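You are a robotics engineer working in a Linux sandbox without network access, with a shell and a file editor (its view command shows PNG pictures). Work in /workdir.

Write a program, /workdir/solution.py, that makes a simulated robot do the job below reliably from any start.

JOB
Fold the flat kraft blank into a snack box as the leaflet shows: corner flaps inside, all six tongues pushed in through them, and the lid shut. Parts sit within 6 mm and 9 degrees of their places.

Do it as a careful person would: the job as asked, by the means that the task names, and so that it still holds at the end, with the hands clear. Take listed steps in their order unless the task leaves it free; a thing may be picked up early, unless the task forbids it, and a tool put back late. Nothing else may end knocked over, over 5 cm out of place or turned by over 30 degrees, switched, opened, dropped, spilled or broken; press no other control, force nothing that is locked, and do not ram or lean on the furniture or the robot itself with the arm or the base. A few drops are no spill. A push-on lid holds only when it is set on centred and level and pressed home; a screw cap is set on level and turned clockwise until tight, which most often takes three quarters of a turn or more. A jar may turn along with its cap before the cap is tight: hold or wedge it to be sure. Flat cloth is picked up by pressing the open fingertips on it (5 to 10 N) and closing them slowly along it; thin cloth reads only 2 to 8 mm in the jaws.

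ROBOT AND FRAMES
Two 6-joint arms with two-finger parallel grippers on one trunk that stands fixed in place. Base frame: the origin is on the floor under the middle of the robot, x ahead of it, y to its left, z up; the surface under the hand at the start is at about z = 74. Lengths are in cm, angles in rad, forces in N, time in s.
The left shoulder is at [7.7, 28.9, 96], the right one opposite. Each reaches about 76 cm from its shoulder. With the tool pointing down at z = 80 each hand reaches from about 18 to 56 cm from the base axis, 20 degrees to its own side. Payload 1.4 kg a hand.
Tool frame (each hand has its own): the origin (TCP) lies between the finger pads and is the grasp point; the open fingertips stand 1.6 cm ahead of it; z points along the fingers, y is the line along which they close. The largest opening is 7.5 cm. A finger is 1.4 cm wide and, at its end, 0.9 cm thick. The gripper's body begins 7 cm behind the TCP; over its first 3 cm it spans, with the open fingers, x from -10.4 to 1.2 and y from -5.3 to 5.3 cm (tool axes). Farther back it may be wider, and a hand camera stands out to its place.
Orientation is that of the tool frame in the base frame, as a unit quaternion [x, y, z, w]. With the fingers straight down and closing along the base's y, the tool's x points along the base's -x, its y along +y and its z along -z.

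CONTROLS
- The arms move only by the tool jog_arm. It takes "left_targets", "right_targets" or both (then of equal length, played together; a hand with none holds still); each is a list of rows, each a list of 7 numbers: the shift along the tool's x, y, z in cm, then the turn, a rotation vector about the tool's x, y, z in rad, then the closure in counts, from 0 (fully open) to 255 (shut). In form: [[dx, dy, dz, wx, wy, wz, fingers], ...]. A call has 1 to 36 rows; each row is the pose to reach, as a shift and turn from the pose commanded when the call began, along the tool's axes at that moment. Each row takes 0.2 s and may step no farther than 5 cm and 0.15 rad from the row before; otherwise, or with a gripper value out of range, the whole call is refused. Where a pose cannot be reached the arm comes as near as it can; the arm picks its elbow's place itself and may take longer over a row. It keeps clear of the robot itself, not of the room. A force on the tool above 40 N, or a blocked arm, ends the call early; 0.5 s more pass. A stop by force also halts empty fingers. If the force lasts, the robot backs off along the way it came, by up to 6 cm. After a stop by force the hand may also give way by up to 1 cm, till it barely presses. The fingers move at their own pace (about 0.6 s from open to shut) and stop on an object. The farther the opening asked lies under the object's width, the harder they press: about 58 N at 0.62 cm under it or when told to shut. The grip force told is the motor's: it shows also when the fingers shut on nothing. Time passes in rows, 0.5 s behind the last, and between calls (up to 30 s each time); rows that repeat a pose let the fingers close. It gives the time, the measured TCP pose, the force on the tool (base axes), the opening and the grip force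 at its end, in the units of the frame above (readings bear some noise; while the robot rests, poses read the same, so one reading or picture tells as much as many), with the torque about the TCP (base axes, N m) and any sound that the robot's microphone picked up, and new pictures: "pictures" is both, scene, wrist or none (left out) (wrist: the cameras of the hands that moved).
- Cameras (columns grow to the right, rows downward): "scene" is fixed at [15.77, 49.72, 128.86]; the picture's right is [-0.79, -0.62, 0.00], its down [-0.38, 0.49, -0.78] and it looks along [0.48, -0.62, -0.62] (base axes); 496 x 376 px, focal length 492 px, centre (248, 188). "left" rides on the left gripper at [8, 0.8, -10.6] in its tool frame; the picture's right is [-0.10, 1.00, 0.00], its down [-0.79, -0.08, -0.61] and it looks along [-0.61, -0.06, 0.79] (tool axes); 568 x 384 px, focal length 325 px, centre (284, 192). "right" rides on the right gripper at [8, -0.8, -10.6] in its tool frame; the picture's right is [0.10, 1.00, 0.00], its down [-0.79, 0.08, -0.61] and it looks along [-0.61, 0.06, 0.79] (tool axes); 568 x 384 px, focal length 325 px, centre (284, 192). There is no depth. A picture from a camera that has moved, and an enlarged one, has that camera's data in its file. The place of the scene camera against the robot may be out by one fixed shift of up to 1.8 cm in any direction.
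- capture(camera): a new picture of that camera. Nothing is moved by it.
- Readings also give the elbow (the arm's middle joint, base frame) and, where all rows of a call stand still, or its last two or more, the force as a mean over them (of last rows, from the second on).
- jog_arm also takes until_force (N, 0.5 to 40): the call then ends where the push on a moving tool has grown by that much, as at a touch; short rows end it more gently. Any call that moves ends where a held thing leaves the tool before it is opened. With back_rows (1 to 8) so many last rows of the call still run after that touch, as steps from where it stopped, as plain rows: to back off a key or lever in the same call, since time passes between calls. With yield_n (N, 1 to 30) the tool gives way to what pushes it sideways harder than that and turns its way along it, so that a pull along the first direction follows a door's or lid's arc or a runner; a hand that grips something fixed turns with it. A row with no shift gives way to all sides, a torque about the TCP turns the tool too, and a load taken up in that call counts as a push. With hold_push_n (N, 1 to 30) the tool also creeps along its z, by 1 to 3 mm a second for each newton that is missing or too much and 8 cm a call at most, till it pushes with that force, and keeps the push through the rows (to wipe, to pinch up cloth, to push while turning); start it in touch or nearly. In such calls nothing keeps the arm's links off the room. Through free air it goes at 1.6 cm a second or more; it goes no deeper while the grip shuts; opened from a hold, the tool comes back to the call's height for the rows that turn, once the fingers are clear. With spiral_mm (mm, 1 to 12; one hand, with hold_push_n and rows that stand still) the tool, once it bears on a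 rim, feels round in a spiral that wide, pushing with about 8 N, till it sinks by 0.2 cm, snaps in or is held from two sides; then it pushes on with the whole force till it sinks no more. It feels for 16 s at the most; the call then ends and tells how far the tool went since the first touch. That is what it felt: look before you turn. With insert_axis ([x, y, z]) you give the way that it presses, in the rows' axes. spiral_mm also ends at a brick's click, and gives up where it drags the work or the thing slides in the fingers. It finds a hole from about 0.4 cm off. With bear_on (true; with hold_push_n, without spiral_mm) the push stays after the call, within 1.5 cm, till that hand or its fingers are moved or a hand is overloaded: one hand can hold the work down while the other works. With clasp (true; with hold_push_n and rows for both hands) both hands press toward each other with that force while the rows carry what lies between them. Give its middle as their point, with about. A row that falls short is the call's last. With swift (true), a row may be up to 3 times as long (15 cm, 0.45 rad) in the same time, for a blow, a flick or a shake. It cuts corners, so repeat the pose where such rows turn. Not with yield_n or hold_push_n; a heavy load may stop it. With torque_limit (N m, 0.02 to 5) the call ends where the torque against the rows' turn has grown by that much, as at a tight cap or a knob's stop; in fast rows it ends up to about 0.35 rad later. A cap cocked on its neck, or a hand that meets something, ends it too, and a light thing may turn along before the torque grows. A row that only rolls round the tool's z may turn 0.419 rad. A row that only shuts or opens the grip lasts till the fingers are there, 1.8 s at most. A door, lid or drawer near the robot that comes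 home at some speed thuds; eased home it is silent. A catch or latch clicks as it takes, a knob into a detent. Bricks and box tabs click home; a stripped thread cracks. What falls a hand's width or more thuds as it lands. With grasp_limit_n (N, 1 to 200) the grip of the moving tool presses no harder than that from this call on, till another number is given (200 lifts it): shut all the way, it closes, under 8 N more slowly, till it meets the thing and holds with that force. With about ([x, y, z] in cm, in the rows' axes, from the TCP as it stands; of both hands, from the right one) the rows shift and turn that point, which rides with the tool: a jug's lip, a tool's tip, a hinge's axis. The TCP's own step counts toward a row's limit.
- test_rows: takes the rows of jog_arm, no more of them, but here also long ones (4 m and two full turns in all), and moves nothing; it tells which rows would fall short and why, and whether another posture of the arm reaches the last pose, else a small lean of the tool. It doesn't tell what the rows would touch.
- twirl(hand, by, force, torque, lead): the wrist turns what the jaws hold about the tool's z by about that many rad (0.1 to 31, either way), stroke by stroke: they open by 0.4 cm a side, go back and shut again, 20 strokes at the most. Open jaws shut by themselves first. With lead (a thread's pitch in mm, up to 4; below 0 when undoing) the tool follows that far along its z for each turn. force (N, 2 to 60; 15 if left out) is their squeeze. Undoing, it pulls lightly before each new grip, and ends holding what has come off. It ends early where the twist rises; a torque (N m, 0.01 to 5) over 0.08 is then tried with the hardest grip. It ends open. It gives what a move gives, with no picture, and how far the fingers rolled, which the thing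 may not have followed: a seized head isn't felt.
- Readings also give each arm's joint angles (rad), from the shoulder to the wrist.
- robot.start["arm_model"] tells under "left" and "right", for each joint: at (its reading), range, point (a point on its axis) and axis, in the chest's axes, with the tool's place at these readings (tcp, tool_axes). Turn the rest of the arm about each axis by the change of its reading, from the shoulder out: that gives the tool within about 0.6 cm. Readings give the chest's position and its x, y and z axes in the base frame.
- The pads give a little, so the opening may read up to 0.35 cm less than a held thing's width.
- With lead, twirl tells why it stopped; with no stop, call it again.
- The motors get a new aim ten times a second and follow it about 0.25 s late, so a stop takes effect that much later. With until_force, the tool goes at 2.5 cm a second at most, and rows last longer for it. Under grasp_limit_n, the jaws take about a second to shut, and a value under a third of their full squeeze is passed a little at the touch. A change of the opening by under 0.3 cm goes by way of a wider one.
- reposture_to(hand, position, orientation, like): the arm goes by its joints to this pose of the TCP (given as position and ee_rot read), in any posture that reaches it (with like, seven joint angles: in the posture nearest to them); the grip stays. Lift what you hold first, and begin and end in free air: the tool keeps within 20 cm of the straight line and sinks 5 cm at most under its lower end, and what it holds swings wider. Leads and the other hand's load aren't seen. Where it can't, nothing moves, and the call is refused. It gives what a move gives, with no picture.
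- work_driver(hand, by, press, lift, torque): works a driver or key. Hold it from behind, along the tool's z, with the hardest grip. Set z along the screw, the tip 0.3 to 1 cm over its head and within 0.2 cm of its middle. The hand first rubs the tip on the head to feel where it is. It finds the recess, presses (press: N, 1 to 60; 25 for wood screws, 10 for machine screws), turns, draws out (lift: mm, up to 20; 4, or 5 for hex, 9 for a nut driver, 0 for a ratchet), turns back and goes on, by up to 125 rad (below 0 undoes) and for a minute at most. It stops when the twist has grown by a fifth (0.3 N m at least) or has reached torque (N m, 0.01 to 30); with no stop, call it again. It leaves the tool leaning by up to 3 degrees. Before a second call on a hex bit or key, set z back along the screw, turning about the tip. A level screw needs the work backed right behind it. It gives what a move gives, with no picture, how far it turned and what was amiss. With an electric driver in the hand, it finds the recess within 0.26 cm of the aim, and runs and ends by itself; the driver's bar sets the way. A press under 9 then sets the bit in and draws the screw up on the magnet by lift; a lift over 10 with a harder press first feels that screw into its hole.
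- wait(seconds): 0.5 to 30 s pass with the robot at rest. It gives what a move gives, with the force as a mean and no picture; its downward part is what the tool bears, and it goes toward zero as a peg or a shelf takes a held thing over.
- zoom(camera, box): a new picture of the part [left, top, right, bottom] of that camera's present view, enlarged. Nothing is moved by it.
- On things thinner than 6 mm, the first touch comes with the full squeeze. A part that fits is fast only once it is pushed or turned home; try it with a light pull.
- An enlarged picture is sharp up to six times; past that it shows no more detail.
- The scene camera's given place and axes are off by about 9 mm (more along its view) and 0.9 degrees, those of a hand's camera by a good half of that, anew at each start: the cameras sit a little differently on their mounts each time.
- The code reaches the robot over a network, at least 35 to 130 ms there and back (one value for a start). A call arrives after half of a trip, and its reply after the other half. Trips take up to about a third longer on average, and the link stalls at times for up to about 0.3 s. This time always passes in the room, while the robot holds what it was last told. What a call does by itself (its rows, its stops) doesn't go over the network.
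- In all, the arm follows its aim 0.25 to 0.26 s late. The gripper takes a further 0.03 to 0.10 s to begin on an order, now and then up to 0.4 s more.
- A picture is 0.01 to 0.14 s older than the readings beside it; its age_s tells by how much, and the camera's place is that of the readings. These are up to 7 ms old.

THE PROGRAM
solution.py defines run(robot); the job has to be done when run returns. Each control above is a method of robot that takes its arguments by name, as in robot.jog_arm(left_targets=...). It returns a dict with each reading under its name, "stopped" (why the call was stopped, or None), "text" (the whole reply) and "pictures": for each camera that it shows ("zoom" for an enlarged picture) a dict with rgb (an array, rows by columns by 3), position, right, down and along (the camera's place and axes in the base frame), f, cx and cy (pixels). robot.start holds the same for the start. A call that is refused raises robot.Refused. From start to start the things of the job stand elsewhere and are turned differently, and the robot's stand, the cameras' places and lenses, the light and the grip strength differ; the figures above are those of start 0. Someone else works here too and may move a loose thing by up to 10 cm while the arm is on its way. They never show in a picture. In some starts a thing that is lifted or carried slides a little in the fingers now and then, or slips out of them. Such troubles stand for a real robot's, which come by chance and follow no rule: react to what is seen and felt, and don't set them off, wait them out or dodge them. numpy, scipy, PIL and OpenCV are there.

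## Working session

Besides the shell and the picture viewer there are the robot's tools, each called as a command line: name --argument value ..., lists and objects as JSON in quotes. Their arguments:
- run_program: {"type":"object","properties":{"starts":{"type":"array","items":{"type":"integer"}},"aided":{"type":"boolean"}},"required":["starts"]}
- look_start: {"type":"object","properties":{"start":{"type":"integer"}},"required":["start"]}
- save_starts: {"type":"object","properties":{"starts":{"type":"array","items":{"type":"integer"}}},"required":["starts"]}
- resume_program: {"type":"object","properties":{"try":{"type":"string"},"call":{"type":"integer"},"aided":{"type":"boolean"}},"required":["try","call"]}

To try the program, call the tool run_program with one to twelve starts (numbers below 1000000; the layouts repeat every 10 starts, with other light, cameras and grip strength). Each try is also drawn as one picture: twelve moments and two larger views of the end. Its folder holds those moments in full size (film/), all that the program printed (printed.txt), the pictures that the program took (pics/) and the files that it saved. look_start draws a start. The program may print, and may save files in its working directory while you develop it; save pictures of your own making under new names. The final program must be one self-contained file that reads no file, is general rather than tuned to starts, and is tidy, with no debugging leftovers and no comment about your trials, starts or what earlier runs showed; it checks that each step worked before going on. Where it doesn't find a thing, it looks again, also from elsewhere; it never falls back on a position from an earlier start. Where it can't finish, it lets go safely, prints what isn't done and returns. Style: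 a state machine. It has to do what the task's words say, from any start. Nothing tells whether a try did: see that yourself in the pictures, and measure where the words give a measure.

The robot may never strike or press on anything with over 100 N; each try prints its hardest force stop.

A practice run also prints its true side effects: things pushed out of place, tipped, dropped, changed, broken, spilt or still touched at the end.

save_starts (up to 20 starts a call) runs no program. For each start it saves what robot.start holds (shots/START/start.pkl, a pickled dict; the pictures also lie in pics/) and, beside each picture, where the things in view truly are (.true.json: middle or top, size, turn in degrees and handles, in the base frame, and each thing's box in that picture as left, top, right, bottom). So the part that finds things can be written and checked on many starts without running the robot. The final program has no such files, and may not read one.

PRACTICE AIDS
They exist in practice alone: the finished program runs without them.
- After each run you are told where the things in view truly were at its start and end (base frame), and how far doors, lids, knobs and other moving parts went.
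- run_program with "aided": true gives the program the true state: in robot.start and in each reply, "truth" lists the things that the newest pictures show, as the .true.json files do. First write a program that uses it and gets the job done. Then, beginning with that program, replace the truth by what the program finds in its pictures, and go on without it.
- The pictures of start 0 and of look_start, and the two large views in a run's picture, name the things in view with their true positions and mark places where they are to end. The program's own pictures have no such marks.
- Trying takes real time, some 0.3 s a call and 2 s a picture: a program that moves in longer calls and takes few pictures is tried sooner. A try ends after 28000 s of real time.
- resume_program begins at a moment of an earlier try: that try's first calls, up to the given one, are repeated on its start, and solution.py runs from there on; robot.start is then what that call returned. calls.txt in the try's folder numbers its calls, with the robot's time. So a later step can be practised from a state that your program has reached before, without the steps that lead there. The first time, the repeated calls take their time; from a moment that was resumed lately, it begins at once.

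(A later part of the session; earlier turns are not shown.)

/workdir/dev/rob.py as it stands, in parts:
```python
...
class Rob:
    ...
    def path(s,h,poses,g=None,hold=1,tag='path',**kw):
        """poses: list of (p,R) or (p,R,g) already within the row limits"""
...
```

```bash
cd /workdir; cat src/g_plan.py; diff -r dev/src_v2a src | head -300
```

```text
from f_calib import *  # DEV

# ---------------------------------------------------------------- keeping clear

TIP_HALF, TIP_THICK, TIP_LENGTH = 0.7, 0.9, 1.3
# The steps of a finger behind its tip: least x, most x, thickness, and from where to where along z.
FINGER_STEPS = ((-3.3, 0.7, 1.05, -3.0, -TIP_LENGTH), (-4.8, 0.7, 1.7, -4.7, -3.0),
                (-7.8, 0.8, 2.4, -6.4, -4.7), (-10.4, 1.0, 2.8, -8.1, -6.4))
# The body, the motor, the camera's bar and the camera: least x, most x, half width, and from where to where along z.
BODY_BLOCKS = ((-10.4, 1.2, 5.3, -11.6, -8.1), (-7.5, -1.3, 3.1, -18.0, -11.6),
               (-1.3, 7.0, 1.5, -14.5, -11.5), (6.2, 10.8, 2.9, -15.8, -11.4))
GRID_LOW, GRID_STEP, GRID_SIZE = vec(-15, 0, -22), 0.2, (150, 55, 130)
ARM_RADII = vec(3.4, 4, 4, 4.6, 4.3, 4.3, 4.3, 7, 4.5, 4.5, 4.5)
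HAND_SPHERES = np.array([(-4.4, 0, -14), (-7.5, 0, -9), (-1.5, 0, -9), (8.5, 0, -13.5)])
RADII, ARM = np.r_[ARM_RADII, 3.5, 5.5, 5.5, 3], len(ARM_RADII)  # The arm's spheres come first, then the hand's.
BENCH = vec(14.2, 90.5)  # The front and the top of what the arms stand on.


def wanted_room(z):
    """The clearance that a part of the hand should have, by its place along the fingers."""
    return 0.3 + 0.09 * np.abs(z)


class HandShape:
    """The hand at one opening, but for its fingertips: a table of distances, and points on its surface."""

    known = {}

    @classmethod
    def of(cls, gap):
        gap = round(2 * gap) / 2
        if gap not in cls.known:
            cls.known[gap] = cls(gap)
        return cls.known[gap]

    def __init__(self, gap):
        boxes = [((x0, gap / 2, z0), (x1, gap / 2 + t, z1)) for x0, x1, t, z0, z1 in FINGER_STEPS]
        boxes += [((x0, -half, z0), (x1, half, z1)) for x0, x1, half, z0, z1 in BODY_BLOCKS]
        axes = np.ix_(*(GRID_LOW[k] + GRID_STEP * (np.arange(GRID_SIZE[k], dtype="f4") + 0.5) for k in range(3)))
        distance, skin, corners = np.inf, [], []
        for low, high in boxes:
            x, y, z = (np.maximum(low[k] - axes[k], axes[k] - high[k]) for k in range(3))
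            outside = np.sqrt(np.maximum(x, 0) ** 2 + np.maximum(y, 0) ** 2 + np.maximum(z, 0) ** 2)
            distance = np.minimum(distance, outside + np.minimum(np.maximum(np.maximum(x, y), z), 0))
            grid = np.stack(np.meshgrid(*(np.linspace(a, b, int((b - a) / 1.6) + 2) for a, b in zip(low, high))), -1)
            ends = ((grid == low) | (grid == high)).sum(-1)
            skin.append(grid[ends > 0])
            corners.append(grid[ends == 3])
        self.lack = (wanted_room(axes[2]) - distance).astype("f4").ravel()
        skin.append([(0, gap / 2 + 0.3, 0)])
        self.skin, self.corners = (np.unique(np.vstack([np.vstack(v), np.vstack(v) * (1, -1, 1)]), axis=0)
                                   for v in (skin, corners))

    def shortfall(self, p, R, points):
        """For each hand pose, by how much the nearest of the points is too near."""
        local = (points[None] - p[:, None]).astype("f4") @ R.astype("f4")
        local[..., 1] = np.abs(local[..., 1])
        cells = np.clip((local - GRID_LOW.astype("f4")) / GRID_STEP, 0, np.array(GRID_SIZE, "f4") - 1).astype("i4")
        return self.lack[(cells[..., 0] * GRID_SIZE[1] + cells[..., 1]) * GRID_SIZE[2] + cells[..., 2]].max(1, initial=-9)


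def arm_spheres(model, q, p, R):
    """The middles of spheres that cover the arm from its wrist to its shoulder, and the hand's body."""
    angles = q - JOINT_SQUARE
    swing, pitches = -model.side * angles[:, :1], np.cumsum(angles[:, 1:4], 1).T[..., None]
    out = np.cos(swing) * X + np.sin(swing) * Y
    ahead, up = np.cos(pitches) * out - np.sin(pitches) * Z, np.sin(pitches) * out + np.cos(pitches) * Z
    wrist, shoulder = p + R @ WRIST_IN_HAND, vec(6, 30 * model.side, 96) + 2 * out
    return np.stack([wrist, wrist + 8 * ahead[2] - 0.5 * up[2], wrist + 5 * ahead[2] + 4 * up[2]]
                    + [wrist + WRIST_DROP * up[2] - 6 * k * ahead[1] for k in range(4)]
                    + [shoulder + UPPER_ARM * k / 4 * up[0] for k in (4, 3, 2, 1)]
                    + [p + R @ middle for middle in HAND_SPHERES], 1)


def spread_card():
    """Points over all panels, each with the distance from the fingertips within which it counts."""
    rows = []
    for name in PANELS:
        x0, x1, y0, y1 = PARTS[name][3]
        nx, ny = 4 * int((x1 - x0) / 1.4 + 1), 4 * int((y1 - y0) / 1.4 + 1)
        for i in range(nx + 1):
            for j in range(ny + 1):
                level = (i % 2 + j % 2 == 0) + (i % 4 + j % 4 == 0) + (i in (0, nx) or j in (0, ny))
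                rows.append((NAMES.index(name), x0 + (x1 - x0) * i / nx, y0 + (y1 - y0) * j / ny, 0,
                             (4.5, 9, 99, 99)[level]))
    rows = np.array(rows)
    return rows[:, 0].astype(int), rows[:, 1:4], rows[:, 4]


SKIN_PART, SKIN_POINT, SKIN_RANGE = spread_card()


def card_skin(card, near, without=()):
    R = np.array([card.frames[name].R for name in NAMES])[SKIN_PART]
    points = np.einsum("nij,nj->ni", R, SKIN_POINT) + np.array([card.frames[name].p for name in NAMES])[SKIN_PART]
    wanted = ~np.isin(SKIN_PART, [NAMES.index(name) for name in without])
    return points[wanted & (np.linalg.norm(points - near, axis=1) < SKIN_RANGE)]


class Room:
    """What one hand has to keep clear of, besides the card: the table, standing things and the other arm."""

    def __init__(self, hand, things, other=None, places=()):
        """The other arm is taken to be at all of its places, each given by joint angles and opening."""
        self.model, self.things, self.spheres = hand.model, things, np.full((1, len(RADII), 3), 999.0)
        for q, gap in places:
            pose = other.model.true_pose(q)
            self.things = np.vstack([self.things, pose @ HandShape.of(gap).skin])
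            self.spheres = np.vstack([self.spheres, arm_spheres(other.model, q[None], pose.p[None], pose.R[None])])

    def joints(self, p, R):
        back = self.model.foot().inv()
        return self.model.inverse(back @ p, back.R @ R) - self.model.cal[ZEROS]

    def between(self, body):
        """For each pose, the distances of its spheres from those of the other arm."""
        middles = np.linalg.norm(body[:, :, None, None] - self.spheres, axis=4).min(2)
        return middles - RADII[:, None] - RADII

    def berth(self, q, p, R):
        """For each pose, how near the arms and hands come to each other, but for the hands among themselves."""
        between = self.between(arm_spheres(self.model, q, p, R))
        return np.minimum(between[:, :ARM].min((1, 2)), between[..., :ARM].min((1, 2)))

    def shortfall(self, q, p, R, gap, points):
        """For each pose, by how much the hand or arm comes too near to anything, in cm."""
        shape, middle = HandShape.of(gap), p.mean(0)
        points = np.vstack([points, self.things])
        points = points[np.linalg.norm(points - middle, axis=1) < 32 + np.ptp(p, axis=0).max()]
        heights = p[:, 2:] + R[:, 2] @ shape.corners.T - TABLE
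        body = arm_spheres(self.model, q, p, R)
        near = np.linalg.norm(body[:, :5, None] - points[::5], axis=3).min(2, initial=99) - RADII[:5]
        bench = np.linalg.norm(np.maximum(body[..., ::2] - BENCH, 0), axis=2) - RADII - 3 * (np.arange(len(RADII)) == 0)
        return np.max([shape.shortfall(p, R, points), (wanted_room(shape.corners[:, 2]) - heights).max(1),
                       3 * (2 - bench.min(1)), 10 * (-1.2 - q[:, 3]), 2.2 - self.between(body)[..., :ARM].min((1, 2)),
                       1.2 - near.min(1), (2 + TABLE + ARM_RADII - body[:, :ARM, 2]).max(1)], 0)


class Touch:
    """A station of a stroke: the card as it then is, and where the hand is to be.

    The hand's point `lead` lies at the point. With a normal, the fingertips stand on the plane through the point.
    `finger` picks one finger of an open hand. The tool's axes are those of the stroke, turned by `ride`.
    The parts in `without` are meant to be touched."""

    def __init__(self, card, point, normal=None, gap=SHUT, finger=0, lead=(0, 0, 0), ride=np.eye(3), without=()):
        self.card, self.point, self.normal, self.ride = card, point, normal, ride
        self.gap, self.finger, self.without = gap, finger, without
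        self.lead = vec(*lead) + finger * (gap + TIP_THICK) / 2 * Y

    def place(self, axes):
        R = self.ride @ axes
        p = self.point - R @ self.lead
        if self.normal is not None:
            half = vec(TIP_HALF, TIP_THICK / 2 if self.finger else TIP_THICK + self.gap / 2, 0)
            p = p + (np.abs(self.normal @ R) @ half)[..., None] * self.normal
        return p, R

    def pose(self, axes=np.eye(3)):
        return Pose(*self.place(axes))


def stroke_cost(room, touches, R=np.eye(3)[None], liking=lambda R: 0):
    """The cost of a stroke with each of the tool axes R, and its worst shortfall of clearance."""
    cost, worst = np.zeros(len(R)) + liking(R), np.full(len(R), -np.inf)
    places = [touch.place(R) for touch in touches]
    joints = [room.joints(*place) for place in places]
    spare = np.min([np.minimum(q - JOINT_LOW, JOINT_HIGH - q).min(1) for q in joints], 0)
    stretch = np.min([q[:, 2] for q in joints], 0)
    straight = np.maximum(0.7 - stretch, 0) + 7 * np.maximum(0.6 - stretch, 0)  # A nearly straight arm sways.
    cost += np.where(spare > 0.07, 3 * np.maximum(0.25 - spare, 0) + straight, np.inf)
    for k in np.argsort([min(k % 3, 1) for k in range(len(touches))], kind="stable"):
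        live = np.flatnonzero(cost + 3 * np.maximum(worst, 0) < np.min(cost) + 8)
        worst[np.setdiff1d(np.arange(len(R)), live)] = np.inf
        if len(live):
            touch = touches[k]
            lack = room.shortfall(joints[k][live], places[k][0][live], places[k][1][live], touch.gap,
                                  card_skin(touch.card, places[k][0][live].mean(0), touch.without))
            worst[live] = np.maximum(worst[live], lack)
    return cost + 3 * np.maximum(worst, 0) + 0.3 * np.maximum(worst, -1), worst


def find_way(room, start, end, gap, card, berth, attempts):
    """Joint angles from which to which the arm swings to get from start to end without touching anything.

    It gives the other arm a berth of so many cm. What the ends lack of that, or of clearance, is allowed near them."""
    model = room.model

    def lack(joints):
        poses = [model.true_pose(q) for q in joints]
        p, R = np.array([pose.p for pose in poses]), np.array([pose.R for pose in poses])
        points = card_skin(card, p[p[:, 2].argmin()])
        tips = p[:, None] + R[:, None, :, 1] * vec(-0.5, 0.5)[:, None] * gap
        near = np.linalg.norm(tips[:, :, None] - points, axis=3).min((1, 2))
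        return np.c_[np.max([room.shortfall(joints, p, R, gap, points), 1.8 - near, TABLE + 1.5 - p[:, 2]], 0),
                     berth - room.berth(joints, p, R)]

    def clear(joints, slack):
        allowed = np.max([ends[k] - np.outer(np.abs(joints - nodes[k]) @ LEVERS, (1 / 12, 1 / 8)) for k in (0, 1)], 0)
        return np.all(lack(joints) < np.maximum(allowed, 0) + slack)

    def free(a, b):
        return clear(np.linspace(nodes[a], nodes[b], int(np.abs(nodes[a] - nodes[b]) @ LEVERS / 1.5) + 2), 0.15)

    def offer(q):
        if q is not None and clear(q[None], 0):
            nodes.append(q)

    nodes, ends, verdicts = [start, end], lack(np.array([start, end])) + 0.2, {}
    for attempt in range(attempts):
        for _ in range(30):
            share = RANDOM.choice([0, 1, RANDOM.uniform()], p=(0.35, 0.35, 0.3))
            near = model.true_pose(start + share * (end - start))
            reach = RANDOM.uniform(2, 9 + 4 * attempt)
            pose = near.backed(reach * RANDOM.uniform()).shifted(reach * (RANDOM.uniform() * Z + RANDOM.normal(0, 0.2, 3)))
            q = model.joints_for(Pose(pose.p, rot(RANDOM.normal(0, 0.02 * reach, 3)) @ pose.R), 0.08)
            offer(q)
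            if q is not None and attempt > 1:
                offer(q - np.eye(6)[0] * RANDOM.uniform(0.1, 0.6))
        lengths = np.abs(np.array(nodes)[:, None] - nodes) @ LEVERS + 3
        for pair, verdict in verdicts.items():
            lengths[pair] *= verdict
        for _ in range(150):
            before = dijkstra(lengths, indices=0, return_predecessors=True)[1]
            if before[1] < 0:
                break
            way = [1]
            while way[0]:
                way.insert(0, before[way[0]])
            for a, b in zip(way, way[1:]):
                if (a, b) not in verdicts:
                    verdicts[a, b] = verdicts[b, a] = free(a, b)
                if not verdicts[a, b]:
                    lengths[a, b] = lengths[b, a] = 0
                    break
            else:
                return [nodes[k] for k in way[1:]]
    return None
diff -r dev/src_v2a/d_vision.py src/d_vision.py
215,217c215,220
<     """Try other angles for the doubtful creases, and for those of the others that the pictures do not bear out."""
<     for name in NAMES[1:]:
<         hits, shown = fit.support([name])
---
>     """Try other angles for the doubtful creases, and for those of the others that the pictures do not bear out.
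> 
>     The floor and the lid have no free edges, and so they are judged by the parts that they carry."""
>     for k, name in enumerate(NAMES[1:], 1):
>         parts = np.compress(MOVED_BY[:, k], NAMES) if name in ("floor", "lid") else [name]
>         hits, shown = fit.support(parts)
222c225
<                 gain, borne_out = other.merit() - fit.merit(), other.support([name])[0] > hits
---
>                 gain, borne_out = other.merit() - fit.merit(), other.support(parts)[0] > hits
diff -r dev/src_v2a/devhook.py src/devhook.py
89a90,98
>     def confirm(s,w,hand,view):
>         import traceback
>         st=[f.name for f in traceback.extract_stack()]; st=st[len(st)-st[::-1].index('run'):-2]
>         pickle.dump((w.card,(view.rgb,view.f,view.centre,view.prior),hand.pose,hand.name,st),open(f'confirm_{w.rig.robot.n}.pkl','wb'))
>     ways=None
>     def way(s,w,hand,task,way):
>         if s.ways is None: return
>         room,start=task[:2]; J=np.vstack([np.linspace(a,b,20) for a,b in zip([start]+way,way)]); P=[hand.model.true_pose(q) for q in J]
>         b=room.berth(J,np.array([p.p for p in P]),np.array([p.R for p in P])); s.ways.append((hand.name,round(b[0],1),round(b.min(),1),round(b[-1],1),len(way)))
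diff -r dev/src_v2a/e_motion.py src/e_motion.py
16a17,20
> class HeldBack(Trouble):
>     """The robot stopped an arm short of itself."""
> 
> 
148c152
<                 raise Trouble(f"a move ended early: {reply['stopped'] or reply['text']}")
---
>                 raise Trouble(f"a move was {reply['stopped']}") if reply["stopped"] else HeldBack("a move fell short")
diff -r dev/src_v2a/g_plan.py src/g_plan.py
13a14,15
> HAND_SPHERES = np.array([(-4.4, 0, -14), (-7.5, 0, -9), (-1.5, 0, -9), (8.5, 0, -13.5)])
> RADII, ARM = np.r_[ARM_RADII, 3.5, 5.5, 5.5, 3], len(ARM_RADII)  # The arm's spheres come first, then the hand's.
61c63
<     """The middles of spheres that cover the arm from its wrist to its shoulder."""
---
>     """The middles of spheres that cover the arm from its wrist to its shoulder, and the hand's body."""
69c71,72
<                     + [shoulder + UPPER_ARM * k / 4 * up[0] for k in (4, 3, 2, 1)], 1)
---
>                     + [shoulder + UPPER_ARM * k / 4 * up[0] for k in (4, 3, 2, 1)]
>                     + [p + R @ middle for middle in HAND_SPHERES], 1)
102c105
<         self.model, self.things, self.spheres = hand.model, things, np.full((len(ARM_RADII), 3), 999.0)
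---
>         self.model, self.things, self.spheres = hand.model, things, np.full((1, len(RADII), 3), 999.0)
106c109
<             self.spheres = np.vstack([self.spheres, arm_spheres(other.model, q[None], pose.p[None], pose.R[None])[0]])
---
>             self.spheres = np.vstack([self.spheres, arm_spheres(other.model, q[None], pose.p[None], pose.R[None])])
111a115,124
>     def between(self, body):
>         """For each pose, the distances of its spheres from those of the other arm."""
>         middles = np.linalg.norm(body[:, :, None, None] - self.spheres, axis=4).min(2)
>         return middles - RADII[:, None] - RADII
> 
>     def berth(self, q, p, R):
>         """For each pose, how near the arms and hands come to each other, but for the hands among themselves."""
>         between = self.between(arm_spheres(self.model, q, p, R))
>         return np.minimum(between[:, :ARM].min((1, 2)), between[..., :ARM].min((1, 2)))
> 
118,125c131,133
<         arm = arm_spheres(self.model, q, p, R)
<         body = np.concatenate([arm, (p[:, None] + (R @ [(-4.4, -7.5, -1.5, 8.5), (0,) * 4,
<                                                         (-14, -9, -9, -13.5)]).transpose(0, 2, 1))], 1)
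<         radii = np.r_[ARM_RADII, 3.5, 5.5, 5.5, 3]
<         between = np.linalg.norm(body[:, :, None] - self.spheres, axis=3) - radii[:, None]
<         between -= np.resize(ARM_RADII, len(self.spheres))
<         near = np.linalg.norm(arm[:, :5, None] - points[::5], axis=3).min(2, initial=99) - ARM_RADII[:5]
<         bench = np.linalg.norm(np.maximum(body[..., ::2] - BENCH, 0), axis=2) - radii - 3 * (np.arange(len(radii)) == 0)
---
>         body = arm_spheres(self.model, q, p, R)
>         near = np.linalg.norm(body[:, :5, None] - points[::5], axis=3).min(2, initial=99) - RADII[:5]
>         bench = np.linalg.norm(np.maximum(body[..., ::2] - BENCH, 0), axis=2) - RADII - 3 * (np.arange(len(RADII)) == 0)
127,128c135,136
<                        3 * (2 - bench.min(1)), 10 * (-1.2 - q[:, 3]),
<                        2.2 - between.min((1, 2)), 1.2 - near.min(1), (2 + TABLE + ARM_RADII - arm[..., 2]).max(1)], 0)
---
>                        3 * (2 - bench.min(1)), 10 * (-1.2 - q[:, 3]), 2.2 - self.between(body)[..., :ARM].min((1, 2)),
>                        1.2 - near.min(1), (2 + TABLE + ARM_RADII - body[:, :ARM, 2]).max(1)], 0)
175,176c183,186
< def find_way(room, start, end, gap, card):
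<     """Joint angles from which to which the arm swings to get from start to end without touching anything."""
---
> def find_way(room, start, end, gap, card, berth, attempts):
>     """Joint angles from which to which the arm swings to get from start to end without touching anything.
> 
>     It gives the other arm a berth of so many cm. What the ends lack of that, or of clearance, is allowed near them."""
185c195,200
<         return np.max([room.shortfall(np.array(joints), p, R, gap, points), 1.8 - near, TABLE + 1.5 - p[:, 2]], 0)
---
>         return np.c_[np.max([room.shortfall(joints, p, R, gap, points), 1.8 - near, TABLE + 1.5 - p[:, 2]], 0),
>                      berth - room.berth(joints, p, R)]
> 
>     def clear(joints, slack):
>         allowed = np.max([ends[k] - np.outer(np.abs(joints - nodes[k]) @ LEVERS, (1 / 12, 1 / 8)) for k in (0, 1)], 0)
>         return np.all(lack(joints) < np.maximum(allowed, 0) + slack)
188,191c203
<         count = int(np.abs(nodes[a] - nodes[b]) @ LEVERS / 1.5) + 2
<         joints = nodes[a] + np.linspace(0, 1, count)[:, None] * (nodes[b] - nodes[a])
<         allowed = np.max([ends[k] - np.abs(joints - nodes[k]) @ LEVERS / 12 for k in (0, 1)], 0)
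<         return np.all(lack(joints) < np.maximum(allowed, 0) + 0.15)
---
>         return clear(np.linspace(nodes[a], nodes[b], int(np.abs(nodes[a] - nodes[b]) @ LEVERS / 1.5) + 2), 0.15)
194c206
<         if q is not None and lack([q])[0] < np.maximum(ends - np.abs(q - nodes[:2]) @ LEVERS / 12, 0).max():
---
>         if q is not None and clear(q[None], 0):
197,198c209,210
<     nodes, ends, verdicts = [start, end], lack([start, end]) + 0.2, {}
<     for attempt in range(7):
---
>     nodes, ends, verdicts = [start, end], lack(np.array([start, end])) + 0.2, {}
>     for attempt in range(attempts):
diff -r dev/src_v2a/h_work.py src/h_work.py
217c217,218
<     def go(self, hand, pose, gap=SHUT):
---
>     def go(self, hand, pose, gap=SHUT, detours=2):
>         """Bring a hand to a pose through free air. Where the robot's own guard holds it back, it takes another way."""
220c221,222
<             way = find_way(self.room(hand), hand.goal, end, max(gap, hand.gap), self.card)
---
>             task = self.room(hand), hand.goal, end, max(gap, hand.gap), self.card
>             way = find_way(*task, 4, 3) or find_way(*task, -9, 7)
223c225,231
<             self.rig.play({hand: hand.swing(way, gap)})
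---
>             DEV.way(self, hand, task, way)  # DEV
>             try:
>                 self.rig.play({hand: hand.swing(way, gap)})
>             except HeldBack:
>                 if not detours:
>                     raise
>                 return self.go(hand, pose, gap, detours - 1)
264a273
>         self.confirm(hand)
346a356,365
>     def confirm(self, hand):
>         """Just before a hand touches the card, make sure that it has not been moved since it was last seen."""
>         view = self.rig.view(hand)
>         if DEV.fake: return  # DEV
>         DEV.confirm(self, hand, view)  # DEV
>         hits, shown = Fit(self.card, [view], STILL, dict.fromkeys(PANELS[1:], 4), (0.5, 0.5, 0.5, 2, 2, 2)).support()
>         DEV.note("confirm", hand.name, hits, shown, round(hits / max(shown, 1), 2))  # DEV
>         if hits < 0.72 * shown - 5 and self.waver < 2:
>             raise Trouble("the card is not where it was")
> 
492a512
>         self.confirm(hand)
531a552
>             self.confirm(hand)
diff -r dev/src_v2a/i_job.py src/i_job.py
419a420
>         self.confirm(hand)
```

```bash
cd /workdir; cat dev/re_state.py; time python3 dev/re_state.py 088_start136 482 'DEV.ways=[]; state(part); print(DEV.ways)' 2>&1 | tail -30
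```

```text
"""Dry-run one state from a snapshot.  usage: re_state.py RUN N [statements]"""
import sys,os; sys.path.insert(0,'/workdir/dev'); os.makedirs('/tmp/dry',exist_ok=True); os.chdir('/tmp/dry')
from xp import *
w=pickle.load(open('/workdir/runs/%s/snap_%s.pkl'%tuple(sys.argv[1:3]),'rb')); robot=FakeRobot(); robot.bind(w.rig); w.rig.robot=robot; DEV.rig=w.rig; DEV.fake=True; DEV.shot=lambda *a:None
w.__dict__.setdefault("worked",set()); w.__dict__.setdefault("waver",0); w.__dict__.setdefault("bent",[])
rig=w.rig; play=rig.play; plays=[]
def logged(tracks,*a,**k):
    plays.append({h.name:(h.goal,[q for q,_ in t]) for h,t in tracks.items()}); return play(tracks,*a,**k)
rig.play=logged
state,part=w.next_state()
exec('\n'.join(sys.argv[3:]) or 'state(part)')
if DEV.shots: sheet(DEV.shots,3)
numpy/_core/fromnumeric.py:3860: RuntimeWarning: Mean of empty slice.
  return _methods._mean(a, axis=axis, dtype=dtype,
numpy/_core/_methods.py:144: RuntimeWarning: invalid value encountered in divide
  ret = ret.dtype.type(ret / rcount)
   pick L (-41, 59, 52) 1.2/-0.2
   choose R (-30, 40, 80) 0.5/-0.4
   edge 3 0.0 0.0
   begun 0.0 0.0
   risen 0.0 0.0
   roll 0.72 [0. 0. 0.]
   roll 15.6 [0. 0. 0.]
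   roll 30.48 [0. 0. 0.]
   roll 45.36 [0. 0. 0.]
   roll 60.24 [0. 0. 0.]
   roll 75.12 [0. 0. 0.]
   roll 90.0 [0. 0. 0.]
   rolled [0. 0. 0.] [0. 0. 0.]
   choose R (-75, 15, -90) -1.2/-1.5
   choose L (-65, 78, 0) -0.3/-4.5
   choose R (-65, 62, 0) -0.1/-1.9
[('left', np.float64(8.0), np.float64(8.0), np.float64(29.7), 1), ('right', np.float64(29.7), np.float64(10.6), np.float64(12.8), 2), ('left', np.float64(13.5), np.float64(7.9), np.float64(7.9), 2), ('right', np.float64(2.6), np.float64(2.6), np.float64(13.8), 3), ('right', np.float64(13.8), np.float64(13.2), np.float64(18.2), 1), ('left', np.float64(18.7), np.float64(18.7), np.float64(41.1), 1), ('right', np.float64(41.1), np.float64(36.2), np.float64(36.3), 1), ('left', np.float64(36.3), np.float64(16.7), np.float64(16.7), 1), ('right', np.float64(16.7), np.float64(6.9), np.float64(6.9), 1)]
real	0m5.711s
user	0m5.732s
sys	0m0.168s
```

```bash
cd /workdir; cat dev/dry3.py; cat src/i_job.py
```

```text
"""Dry-run the state machine on a made-up layout.  usage: dry3.py CX CY DX DY ANGLE CAL [statements]"""
import sys,os; sys.path.insert(0,'/workdir/dev'); os.makedirs('/tmp/dry',exist_ok=True); os.chdir('/tmp/dry')
from xp import *
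cx,cy,dx,dy,ang=map(float,sys.argv[1:6]); k=int(sys.argv[6]); robot=FakeRobot()
def snap1(run):
    ns=sorted(int(f.split('_')[-1][:-4]) for f in glob.glob(f'/workdir/runs/{run}/snap_*.pkl')); return pickle.load(open(f'/workdir/runs/{run}/snap_{ns[2]}.pkl','rb'))
w=snap1(f'079_start6{k}'); robot.bind(w.rig); w.rig.robot=robot; DEV.rig=w.rig; DEV.fake=True
table=snap1('079_start67').table; s=vec(cx-43.5,cy+30,0)
table.edge+=s[0]; table.end+=s[1]; table.low=table.low+s; table.things=table.things+s
w.table=table; w.things=table.things; w.bent=[]
w.card=w.seen=Card(Pose((cx+dx,cy+dy,TABLE+0.03),turn(Z,ang)),AS_CUT); DEV.verbose=False; DEV.shot=lambda *a:None
exec('\n'.join(sys.argv[7:]))
print('LAYOUT',*sys.argv[1:7],'goal',w.folding_place().p,w.lid_place().p)
try: print('RESULT',w.run())
except StopIteration: print('RESULT stopped')
print('rows',robot.rows)
if DEV.shots: sheet(DEV.shots,3)
from h_work import *  # DEV

# ---------------------------------------------------------------- the job


CORNER_FLAPS = ("frontflapL", "frontflapR", "backflapL", "backflapR")
WALL_TONGUES = ("fronttongue", "backtongue")
BENT = (62, 70)  # The angles within which a wall's tongue is left.
MOST_TRIES, MOST_TROUBLES = 9, 14


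class Job(Work):
    """The state machine. Each state works at one part and ends with a look; the card as then seen tells the next."""

    def __init__(self, rig):
        super().__init__(rig, Card(Pose((50, -3, TABLE + 0.03)), AS_CUT), np.zeros((0, 3)))
        self.table, self.found, self.unsure = None, False, False
        self.tries, self.misses, self.troubles, self.aims = Counter(), Counter(), 0, {}

    def run(self):
        """Gives what is not done, or None."""
        while True:
            state, part = self.next_state()
            if state is None:
                return None
            step = " ".join(filter(None, (state.__name__.replace("_", " "), part)))
            if self.tried(state, part) >= MOST_TRIES or self.troubles >= MOST_TROUBLES:
                return step
            DEV.state(self, state, part)  # DEV
            self.tries[state.__name__, part] += 1
            try:
                state(part)
                self.waver *= state == self.look_again
            except (Trouble, ValueError, IndexError) as trouble:  # The latter arise where pictures show too little.
                DEV.trouble(self, trouble)  # DEV
                print(f"{step}: {trouble}")
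                self.troubles, self.waver, self.unsure = self.troubles + 1, self.waver + 1, True
                self.worked.update({part} & set(PANELS))
                self.release()

    def tried(self, state, part=None):
        return self.tries[state.__name__, part]

    def release(self):
        """Stop pushing, let go, and draw both hands back from the card."""
        for hand in self.rig.hands:
            with suppress(Trouble):
                self.rig.press(hand, 0 * Z)
        for hand in self.rig.hands:
            if np.linalg.norm(card_skin(self.card, hand.pose.p) - hand.pose.p, axis=1).min() < 2.5:
                with suppress(Trouble):
                    self.rig.grip(hand, max(hand.gap, 1.5))
                    self.withdraw(hand)
            with suppress(Trouble):
                self.rig.move(hand, hand.target.shifted(2 * Z))

    def finish(self):
        for hand in self.rig.hands:
            with suppress(Trouble):
                self.park(hand)

    # Which state comes next.

    def next_state(self):
        if self.table is None:
            return (self.calibrate if self.found else self.find), None
        if self.unsure:
            return self.look_again, None
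        if self.bent:
            return self.check_tongue, self.bent[0]
        if self.card.upright():
            return self.next_while_upright()
        if min(self.card.angles["floor"], self.card.angles["front"]) < 75:
            return self.next_while_open()
        return self.next_while_on_back()

    def outside(self, state, part, low, high, angle=None):
        """Whether a part's angle calls for a state. The bounds widen a little with each further try."""
        slack = 0.5 * max(self.tried(state, part) - 1, 0)
        return not low - slack <= (self.card.angles[part] if angle is None else angle) <= high + slack

    def astray(self, goal, shift, degrees):
        apart, angle = self.card.pose.gap(goal)
        return apart > shift or angle > np.radians(degrees)

    def next_while_open(self):
        angles = self.card.angles
        begun = any(angles[flap] > 30 for flap in CORNER_FLAPS)
        if angles["floor"] < 10 and self.astray(self.folding_place(), *((2.5, 9) if begun else (1.2, 4))):
            return self.place, None
        for flap in CORNER_FLAPS:
            if self.outside(self.set_corner_flap, flap, 77, 95):
                return self.set_corner_flap, flap
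        for side in "RL":
            if any(self.outside(self.bend_tongues, "wall" + side, *BENT, angles[end + side]) for end in WALL_TONGUES):
                return self.bend_tongues, "wall" + side
            if self.outside(self.lean_wall, "wall" + side, 50, 67):
                return self.lean_wall, "wall" + side
        return self.roll_up, None

    def next_while_on_back(self):
        angles = self.card.angles
        for wall in ("wallL", "wallR"):
            if angles[wall] < (70 if self.tried(self.slide_out) else 79):
                return self.shut_wall, wall
        if angles["lidtongueL"] < 20 and angles["lidtongueR"] < 20:
            if not self.tried(self.slide_out) or self.astray(self.lid_place(), 2.5, 9):
                return self.slide_out, None
            for skirt in ("skirtR", "skirtL"):
                if self.outside(self.set_skirt, skirt, 85, 91.5):
                    return self.set_skirt, skirt
            for side in "RL":
                if self.outside(self.set_lid_flap, "lidflap" + side, max(89, angles["skirt" + side] + 0.5), 94):
                    return self.set_lid_flap, "lidflap" + side
        for tongue in ("lidtongueR", "lidtongueL"):
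            if self.outside(self.push_lid_tongue, tongue, 28, 75):
                return self.push_lid_tongue, tongue
        return self.stand_up, None

    def next_while_upright(self):
        if self.card.angles["lid"] < 25:
            if self.astray(self.standing_place(), 2.5, 7):
                return self.tuck_flap, "frontflapR"
            for flap in () if self.tried(self.shut_lid) else ("frontflapR", "frontflapL"):
                if not self.tried(self.tuck_flap, flap) or self.outside(self.tuck_flap, flap, 0, 97):
                    return self.tuck_flap, flap
        if self.card.angles["lid"] < 84:
            return self.shut_lid, None
        if not self.tried(self.press_rim, "lip"):
            return self.press_rim, "lip"
        for rim in ("lip", "skirtL", "skirtR"):
            if DEV.rims and not self.tried(self.press_rim, rim): return self.press_rim, rim  # DEV
            if self.outside(self.press_rim, rim, 81, 180):
                return self.press_rim, rim
        return None, None

    def folding_place(self):
        """Where the box is folded: lid toward the robot, back wall on the table, room on both sides."""
        x = max(self.table.edge + 11, np.clip(self.table.edge + 13.8, 48.5, 52))
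        return Pose((x, max(self.lid_place().p[1], np.interp(x, (49, 52.5), (-3, 7))), TABLE + 0.03), turn(Z, 90))

    def lid_place(self):
        """Where the lid is folded: all of it on the table."""
        y = np.clip(self.table.low[:, 1].max(initial=-99) + 22.3, -3, 9)
        return Pose((max(39, self.table.edge + 3.1) + PARTS["lip"][1][1], y, TABLE + 0.03), turn(Z, 90))

    def standing_place(self, heading=182):
        """Where the box is shut: on its floor, with its front toward the left hand."""
        floor = Pose((max(46, self.table.edge + 8), 9, TABLE + 0.03), turn(Z, heading))
        return floor @ self.card.frames["floor"].inv() @ self.card.pose

    # The states.

    def find(self, _):
        """Find the blank: with the fixed camera, then with the arms out of its way, then with each hand's."""
        rig, attempt = self.rig, (self.tried(self.find) - 1) % 4
        for hand in rig.hands if attempt else ():
            self.stand_aside(hand)
        if attempt > 1:
            self.go(rig.hands[attempt - 2], self.overlook(rig.hands[attempt - 2]))
        fit = find_card(self.card, rig.view(rig.hands[attempt - 2]) if attempt > 1 else rig.scene(), 180 if attempt else 60)
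        DEV.note("found", fit.support(), fit.card.pose.p)  # DEV
        if fit.share() > 0.72 and fit.support()[0] > 200:
            self.card, self.found = fit.card, True
            self.things = leaning_board(self.card.pose.p[0] + 13)

    def calibrate(self, _):
        """Look at the blank from many sides to learn where the hands truly are, and map the table."""
        rig, self.found = self.rig, False
        calibration = Calibration(rig.hands, self.card)
        for hand in rig.hands:
            self.stand_aside(hand)
        for hand in rig.hands:
            for pose in self.vantages(hand, 10):
                with suppress(Trouble):
                    self.go(hand, pose)
                    calibration.add_sight(hand, rig.view(hand))
            self.stand_aside(hand)
            if calibration.count(hand) < 8:
                raise Trouble(f"the {hand.name} camera does not see the blank stay in its place")
        self.card = self.seen = calibration.card
        self.go(rig.left, self.overlook(rig.left))
        self.sight(rig.left)
        self.table = Table(self.card, calibration.views())
        self.things, self.unsure = self.table.things, False

    def look_again(self, _):
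        """Find out how the card lies after a trouble. If the hands' cameras failed to, the fixed one looks first."""
        if self.tried(self.look_again) > 1:
            for hand in self.rig.hands:
                self.stand_aside(hand)
            scene = self.rig.scene()
            self.card = max((find_card(card, scene, 180) for card in (self.card, self.seen)), key=Fit.merit).card
        self.survey("back", [name for name in PANELS if self.card.angles[name] != self.seen.angles[name]])
        self.unsure, self.tries["look_again", None] = False, 0

    def place(self, _):
        self.survey("back", [self.drag(self.folding_place()), "lid"])

    def set_corner_flap(self, flap):
        _, point, way, _ = PARTS[flap]
        self.set_upright(flap, 86, (152, 81), PARTS[flap][0], (-2 * way[0], max(point[1], -7.6)), "floor")

    def bend_tongues(self, wall):
        """Raise a side wall and bend its tongues in."""
        side, hand = wall[-1], self.hand_at(wall)
        tongues = [end + side for end in WALL_TONGUES if not BENT[0] <= self.card.angles[end + side] <= BENT[1]]
        other, pin_at = self.rig.other(hand), (-2.5 * SIDES[side], 0)
        clamps = [tongue_clamp(hand, self.card.folded(**{wall: angle}), end + side, bend)
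                  for end in WALL_TONGUES for angle, bend in ((93, 57), (80, 26))]
        if self.card.angles[wall] < 69:
            self.fold(wall, 138, 77, "floor", pin_at, clamps)
        else:
            self.pin(other, [self.card], "floor", pin_at, [(touch.pose(), ONE_FINGER) for touch in clamps])
        for tongue in tongues:
            miss = np.clip(65 - self.card.angles[tongue], -6, 6) if self.card.angles[tongue] > 45 else 0
            self.aims[tongue] = np.clip(self.aims.get(tongue, 36) + 0.7 * miss, 28, 44)
            self.crease(tongue, HOLDS[self.misses[tongue] % len(HOLDS)], self.aims[tongue])
        self.unpin(other)
        self.survey(wall, [wall])

    def check_tongue(self, tongue):
        """Measure a tongue that has been bent. A lip that has dropped shows that neither of the lid's tongues holds."""
        if tongue.startswith("lid") and self.card.angles["lip"] < 75:
            self.card = self.seen = self.card.folded(lidtongueL=0, lidtongueR=0)
        else:
            self.gauge(tongue)
        self.misses[tongue] += self.card.angles[tongue] < 55
        self.bent.remove(tongue)

    def lean_wall(self, wall):
        """Leave a side wall leaning outward, for the corner flaps to pass its tongues."""
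        self.set_upright(wall, 60, (125, 47), "floor", (-2.5 * SIDES[wall[-1]], 0), wall)

    def roll_up(self, _):
        """Lift the front wall and roll it over, so that the floor rises too and the box lies on its back wall."""
        rig, card = self.rig, self.card
        cards = ([card.folded(front=front) for front in np.linspace(card.angles["front"], 90, 8)]
                 + [card.folded(front=90, floor=floor) for floor in np.linspace(card.angles["floor"], 90, 7)[1:]])
        roller, side = (rig.left, "L") if card.pose.p[1] > -1 else (rig.right, "R")
        holder, sign = rig.other(roller), roller.model.side
        lifts = [(Lift(roller, cards, "front", along, dip, (-lean, -lean / 2, 0, 0), 88, 1.5), 0.05 * lean)
                 for along, dip, lean in product((0, 2 * sign), (60, 70), (12, 16, 20, 24))]
        lift = self.pick(roller, [(lift, lift.stations, cost) for lift, cost in lifts], self.alone(roller))
        point, back = (sign, np.clip(card.pose.p[0] - self.table.edge - 0.5, 9.5, 11.3)), card.pose.R[:, 1]
        leaving = [Touch(cards[-1], card.at("back", point) + share * (6 * back + 5 * Z), Z,
                         ride=turn(card.pose.R[:, 0], 22 * share)) for share in (0.3, 0.6, 1)]
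        axes = self.pin(holder, [card, cards[-1]], "back", point, [(touch.pose(), SHUT) for touch in lift.stations],
                        choices=grid(holder, range(-50, 16, 10), (35, 40, 45, 50), range(60, 121, 10)), leaving=leaving)
        self.lift(roller, lift, 2)
        if (roller.pose.p - roller.target.p) @ lift.out < -0.7:
            self.worked.add("front")
            raise Trouble("the front wall does not rise")
        for touch in lift.over:
            roller.push = -(2.5 + 3.5 * touch.normal[2] ** 2) * touch.normal
            self.follow(roller, [touch], step=0.7)
            DEV.note("roll", touch.card.angles["floor"], roller.pose.p - roller.target.p)  # DEV
        self.seat(roller)
        DEV.note("rolled", roller.pose.p - roller.target.p, holder.pose.p - holder.target.p)  # DEV
        DEV.truth("rolled", "floor", "front", "wallL", "wallR")  # DEV
        if roller.pose.p[2] > roller.target.p[2] + 0.6:
            roller.push = 0 * Z
            self.follow(roller, lift.over[::-1], step=0.7)
            self.worked.update(("floor", "front"))
            self.card = card.folded(floor=35, front=35)
            raise Trouble("the floor does not come upright")
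        shift = self.shove(roller, holder)
        rig.press(holder, 0 * Z)
        rig.move(holder, *[touch.pose(axes).shifted(shift) for touch in leaving])
        self.park(holder)
        DEV.truth("unpinned", "floor", "front", "wallL", "wallR")  # DEV
        self.push_wall(side)

    def shove(self, roller, holder):
        """Slide the box in from the table's edge, over which its lid would tip it. Gives the shift."""
        rig, room, before = self.rig, self.card.pose.p[0] - self.table.edge, roller.pose.p
        if room > 13.3:
            return np.zeros(3)
        roller.push, holder.push = -2.5 * Z, 2.5 * X - 6 * Z
        rig.play({hand: hand.line([hand.target.shifted((15 - room) * X)], 0.25) for hand in (roller, holder)}, 2)
        holder.push = -8 * Z
        rig.play({holder: [(holder.goal, SHUT)]}, 2)
        self.seat(roller)
        shift = (roller.pose.p - before)[0] * X
        self.card = self.card.moved(self.card.pose.shifted(shift))
        DEV.note("shoved", roller.pose.p - before, roller.pose.p - roller.target.p, holder.pose.p - holder.target.p)  # DEV
        DEV.truth("shoved", "floor", "front", "wallL", "wallR")  # DEV
        return shift

    def seat(self, roller):
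        """Bear down on the rolled box until its floor and its front wall rest on the corner flaps."""
        self.rig.press(roller, 2 * self.card.pose.R[:, 1] - 6 * Z)
        self.rig.press(roller, -4 * Z)

    def wall_stroke(self, side, beside=None):
        wall, hand = "wall" + side, self.hand_at(side)
        stations = [bearing(self.card.folded(**{wall: angle}), wall, on_panel(wall, 0, 1.3))
                    for angle in np.linspace(self.card.angles[wall], 83, 3)]
        return stations, self.choose(hand, stations, *from_the_side(hand), beside)

    def push_wall(self, side):
        """While the other hand bears on the front wall, shut a side wall so that its tongues enter the flaps."""
        rig, hand = self.rig, self.hand_at(side)
        stations, axes = self.wall_stroke(side)
        self.go(hand, stations[0].pose(axes).shifted(2 * stations[0].normal))
        self.follow(hand, stations, axes, 0.4, 1)
        rig.press(hand, -1.5 * stations[-1].normal)
        DEV.truth("door", "floor", "front", "wall" + side, "frontflap" + side, "backflap" + side)  # DEV
        rig.press(hand, 0 * Z)
        self.withdraw(hand)
        self.unpin(rig.other(hand))
        self.survey("front", ["floor", "front", "wall" + side])

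    def shut_wall(self, wall):
        side, hand = wall[-1], self.hand_at(wall)
        stations, axes = self.wall_stroke(side, self.alone(hand))
        self.pin(self.rig.other(hand), [self.card], "front", on_panel("front", 0, 3.5),
                 [(touch.pose(axes), SHUT) for touch in stations], 5)
        self.push_wall(side)

    def slide_out(self, _):
        """Squeeze both side walls home, and slide the box away until the whole lid lies on the table."""
        self.clasp(glide(self.card.pose, self.lid_place(), 17, 1))
        self.survey("lid", ["wallL", "wallR"])

    def set_skirt(self, skirt):
        """Once the lip's flap stands beside the skirt, the lip is pinned flat to keep that flap out of the way."""
        base, y = ("lip", 25.3) if self.card.angles["lidflap" + skirt[-1]] > 45 else ("lid", 19)
        self.set_upright(skirt, 88, (149.5, 85), base, (-2.5 * SIDES[skirt[-1]], y), "lid")

    def set_lid_flap(self, flap):
        self.set_upright(flap, 92, (161.5, 88.5), "lip", (-2 * SIDES[flap[-1]], 25.3), "lid")

    def set_upright(self, name, rest, first_aims, base, pin_at, focus):
        """Lay a panel over, or bend it back, so that it stays at the rest angle.

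        The first aims tell how far to go in each case. Each miss corrects the aim for the next try."""
        back = bool(self.card.angles[name] > rest)
        aim = self.aims.get((name, back), first_aims[back])
        (self.lean_out if back else self.fold)(name, aim, rest, base, pin_at)
        self.unpin(self.rig.other(self.hand_at(name)))
        self.survey(focus, [name, "lip" if focus == "lid" else "front"])
        if self.card.angles[name] > 40:
            self.aims[name, back] = min(aim + np.clip(rest - self.card.angles[name], -10, 10) / (1 if back else 0.8), 174)

    def hold_lip(self, side):
        """Take the lip with the hand of the other side and hold it upright, its flaps inside the skirts.

        A lip that lies on the table is first brought within reach by tipping the box at a skirt."""
        rig, card, hand, skirt = self.rig, self.card, self.hand_at(side), "skirt" + side
        holder, tilt = rig.other(hand), 12 * (card.angles["lip"] < 30)
        tipped = [card.moved(hinge(card.creases["floor"][0], card.pose.R[:, 0], angle) @ card.pose)
                  for angle in np.linspace(tilt, 0, 6)]
        cards = [state.folded(lip=angle)
                 for state, angle in zip(tipped, np.linspace(min(card.angles["lip"] + 32, 90.5), 90.5, 6))]
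        beside = [(tongue_poke(hand, cards[-1], "lidtongue" + side, POKE).pose(), OPEN)]
        self.park(holder)
        if tilt:
            self.pinch(hand, *self.pinch_stroke(hand, tipped[::-1], skirt, -2, 1.2, 2, slants=(-45, 45)), 15)
            beside.append((hand.target, 2))
        else:
            self.park(hand)
        stations, axes = self.pinch_stroke(holder, cards, "lip", -3 * SIDES[side], 1.3, 5.5 if tilt else 3.5, beside,
                                           range(-45, 46, 5))
        self.pinch(holder, stations[:1], axes, 25)
        DEV.truth("taken", "lip", "lidflapL", "lidflapR", "skirtL", "skirtR"); DEV.shot(self)  # DEV
        if tilt:
            self.let_go(hand)
        self.follow(holder, stations[1:], axes, 0.5, 1)
        rig.press(holder, -2 * Z)

    def push_lid_tongue(self, tongue):
        holder = self.rig.other(self.hand_at(tongue))
        self.hold_lip(tongue[-1])
        self.poke(tongue)
        self.rig.press(holder, 0 * Z)
        self.let_go(holder)
        self.survey("lid", ["lip"])

    def stand_up(self, _):
        """Take a skirt and tip the box on its lower edge from its back onto its floor, swinging it to suit the wrist."""
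        card, hand, swing = self.card.folded(skirtR=90.5), self.rig.left, 70
        edge, end = card.creases["floor"][0], card.moved(self.standing_place(90 + swing)).creases["floor"][0]
        cards = [card.moved(hinge(edge, Z, swing * t).shifted(t * (end - edge))
                            @ hinge(edge, card.pose.R[:, 0], card.angles["floor"] * t) @ card.pose)
                 for t in np.linspace(0, 1, 13)]
        cards.append(cards[-1].moved(cards[-1].pose.shifted(cards[-1].pose.R[:, 2])))
        self.park(self.rig.right)
        self.pinch(hand, *self.pinch_stroke(hand, cards, "skirtR", -1, 1.4, 2, slants=range(30, 56, 5)), 20)
        DEV.truth("stood", "lid", "lip", "skirtL", "skirtR"); DEV.shot(self, (-20, -50, 15))  # DEV
        self.rig.grip(hand, 2)
        self.rig.move(hand, hand.target.shifted(5 * self.card.pose.R[:, 2] + 1.5 * Z), step=0.7)
        self.survey("floor", ["lid"])

    def tuck_flap(self, flap):
        """Pinch a front flap against its side wall, for the tongue drags it inward on its way through.

        The fingers' wide side is kept raised, clear of the tongue. They also bring the box to its place."""
        hand, wall, card = self.rig.left, "wall" + flap[-1], self.card.folded(**{flap: 90})
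        stations = [carry(card.moved(pose), wall, on_panel(wall, -0.5, 1), gap=4.5)
                    for pose in glide(card.pose, self.standing_place(), 4, 1)]
        choices = pinch_axes(wall, range(-50, 51, 5))
        self.park(self.rig.right)
        self.pinch(hand, stations, self.choose(hand, stations, choices[choices[:, :2, 0] @ PARTS[wall][2] < 0]), 12)
        DEV.truth("tucked", wall, flap, "fronttongue" + flap[-1], hand=hand); DEV.shot(self)  # DEV
        self.let_go(hand)
        self.survey("floor", [flap])

    def shut_lid(self, _):
        """Straddle the ridge between lid and lip, and bear it down along its arc, which also holds the box in place."""
        rig, card = self.rig, self.card
        hand, across = rig.left, card.pose.R[:, 0]
        cards = [card.folded(lid=angle) for angle in np.linspace(card.angles["lid"], 90, 10)]
        stations = [Touch(state, state.creases["lip"][0], gap=2, lead=(0, 0, -0.9), without=("lid", "lip"),
                          ride=turn(across, np.interp(state.angles["lid"], (0, 90), (-25, 10)))) for state in cards]
        self.stand_aside(rig.right)
        axes = self.choose(hand, stations, np.array([turn(card.pose.R[:, 2], lean) @ aim(-Z, x=way * across)
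                                                     for lean in range(-40, 41, 5) for way in (1, -1)]))
        self.go(hand, stations[0].pose(axes).backed(3), 2)
        self.confirm(hand)
        self.follow(hand, stations[:1], axes, 0.5)
        DEV.truth("on", "lid", "lip"); DEV.shot(self, (-20, -50, 15))  # DEV
        self.follow(hand, stations[1:], axes, 0.6)
        rig.press(hand, -7 * Z)
        DEV.truth("pressed", "lid", "lip", "skirtL", "skirtR", "lidtongueL", "lidtongueR")  # DEV
        rig.press(hand, 0 * Z)
        self.withdraw(hand)
        self.survey("lid", ["lid"])

    def press_rim(self, name):
        """Press the lip against the front wall, so that the lid's tongues come free of the side walls,
        or press back a skirt that its tongue has pushed outward."""
        rig, card, hand = self.rig, self.card, self.rig.left
        point = on_panel(name, -2 if name == "lip" else 1.5, 0.7)
        stations = [bearing(card.folded(**{name: angle}), name, point) for angle in (84, 90)]
        normal = stations[0].normal
        before = Touch(card, stations[0].point + 1.5 * normal, normal)
        axes = self.choose(hand, stations + [before],
                           grid(hand, range(-135, 1, 15), range(15, 86, 10), range(-120, 121, 30)),
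                           lambda R: R[:, :, 2] @ normal, self.alone(hand), free=True)
        self.pin(rig.right, [card], "lid", (-2 if name == "lip" else -2 * SIDES[name[-1]], 18),
                 [(touch.pose(axes), SHUT) for touch in stations])
        self.go(hand, before.pose(axes))
        self.follow(hand, stations[:1], axes, 0.4, 1)
        for force in (2, 4.5, 1, 4.5, 0):
            rig.press(hand, -force * normal)
            rig.call("wait", seconds=1)
        DEV.shot(self, (-20, -50, 15))  # DEV
        self.follow(hand, [before], axes, 0.7)
        self.withdraw(hand)
        self.unpin(rig.right)
        DEV.truth("rimmed", "lid", "lip", "skirtL", "skirtR", "lidtongueL", "lidtongueR")  # DEV
        self.survey("lid", ["lid", name])


def run(robot):
    job = DEV.begin(robot) if DEV.resume else None  # DEV
    job = job or DEV.begin(robot, Job(Rig(robot)))  # DEV
    if not job:  # DEV
        job = Job(Rig(robot))  # DEDENT
    undone = job.run()
    job.finish()
    print(f"Not done: {undone}, and the steps after it." if undone else "The box is folded and shut.")
    DEV.end(job)  # DEV
```

```bash
cd /workdir; nproc; python3 - <<'E'
import glob,pickle,sys
sys.path.insert(0,'dev')
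E
grep -h "LAYOUT" -r /tmp/*.log /tmp/dry/*.log 2>/dev/null | head -20; ls /tmp/*.txt /tmp/*.log 2>/dev/null | head -30; cat dev/prelude.py | head -120
```

```text
2
/tmp/d0.txt
/tmp/d1.txt
/tmp/d2.txt
/tmp/d3.txt
/tmp/d4.txt
/tmp/d5.txt
/tmp/d7.txt
/tmp/d8.txt
/tmp/d9.txt
/tmp/lead.txt
/tmp/rim.txt
/tmp/s1.txt
/tmp/s2.txt
/tmp/t.txt
"""Dev: first drag the blank to a made-up place, then start afresh (mode 'fresh') or go on with the old belief (mode 'moved')."""
import i_job as J, numpy as np, time
from i_job import *
def prelude(mode,choices,until='set_corner_flap'):
    def run(robot):
        rig=Rig(robot); job=DEV.begin(robot,Job(rig)); rng=np.random.default_rng(int(abs(robot.start['left_position'][0])*1000+time.time())%2**31)
        home=[h.pose for h in rig.hands]
        def go(job,stop):
            DEV.stop=lambda w,s,p: s==stop
            try: print('RESULT',job.run())
            except StopIteration: pass
        go(job,'place'); job.tries['place',None]=0; first=job.card; p=first.pose
        pick=choices[rng.integers(len(choices))]
        if mode=='fresh': goal=Pose((job.table.edge+12.5+rng.uniform(-1,2),p.p[1],p.p[2]),turn(Z,pick))
        else: goal=Pose(p.p+(pick[0],pick[1],0),turn(Z,pick[2])@p.R)
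        print('PRELUDE',mode,pick,goal.p,'from',p.p)
        old=Job.folding_place; Job.folding_place=lambda s:goal; olda=Job.astray; Job.astray=lambda s,g,a,b: olda(s,g,2,5) and s.tried(s.place)<4
        go(job,'set_corner_flap'); Job.folding_place=old; Job.astray=olda
        now=job.card; print('PRELUDE done',now.pose.p,np.degrees(np.arctan2(now.pose.R[1,0],now.pose.R[0,0])),{k:round(v) for k,v in now.angles.items() if abs(v-first.angles[k])>3})
        if mode=='fresh':
            for h,pose in zip(rig.hands,home): job.go(h,pose,OPEN)
            for h in rig.hands: h.model.cal=CAL_MEAN.copy()
            job=Job(rig); job.card=job.seen=now.moved(job.card.pose)
        else:
            job.card=job.seen=now.moved(p); job.tries.clear(); job.tries['find',None]=1
        print('AFRESH'); go(job,until)
        rig.picture('scene'); c=job.card.pose
        print('PLACED',c.p,np.degrees(np.arctan2(c.R[1,0],c.R[0,0])),'troubles',job.troubles,rig.robot.box[0]['centre'],rig.robot.box[0]['yaw'],job.card.frames['floor'].p)
    J.run=run

def midway(plan):
    """Move the card with the robot just before a state, and let that state run on the old belief. plan: x of the start's left hand -> state."""
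    def run(robot):
        rig=Rig(robot); job=DEV.begin(robot,Job(rig)); rng=np.random.default_rng(int(abs(robot.start['left_position'][0])*1000+time.time())%2**31)
        import fcntl,os
        with open('/tmp/midway_count','a+') as f:
            fcntl.flock(f,fcntl.LOCK_EX); f.seek(0); k=len(f.read()); f.write('x')
        which=plan[k%len(plan)]; done=[]; old=DEV.state
        def state(w,st,part):
            if not done and (st.__name__,part)==which[:2]:
                done.append(1); card=w.card; dx,dy,da=which[2]; mid=card.corners('floor').mean(0)
                goal=hinge(mid,Z,da).shifted((dx,dy,0))@card.pose
                print('MIDWAY',which)
                try:
                    if card.upright():
                        stations=[carry(card.moved(p),'wallR',on_panel('wallR',-0.5,1),gap=4.5) for p in glide(card.pose,goal,4,1)]
                        ch=pinch_axes('wallR',range(-50,51,5)); w.park(rig.right)
                        w.pinch(rig.left,stations,w.choose(rig.left,stations,ch[ch[:,:2,0]@PARTS['wallR'][2]<0]),12); w.let_go(rig.left); w.survey('floor',[])
                    elif card.angles['floor']<40: w.survey('back',[w.drag(goal)])
                    else: w.clasp(glide(card.pose,goal,9,1)); w.survey('lid',[])
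                except Trouble as e:
                    print('MIDWAY failed',e); w.release()
                print('MIDWAY moved',w.card.pose.p-card.pose.p)
                w.card=w.seen=w.card.moved(card.pose)
            old(w,st,part)
        DEV.state=state
        try: print('RESULT',job.run())
        finally: DEV.state=old
        job.finish(); DEV.end(job)
    J.run=run
```

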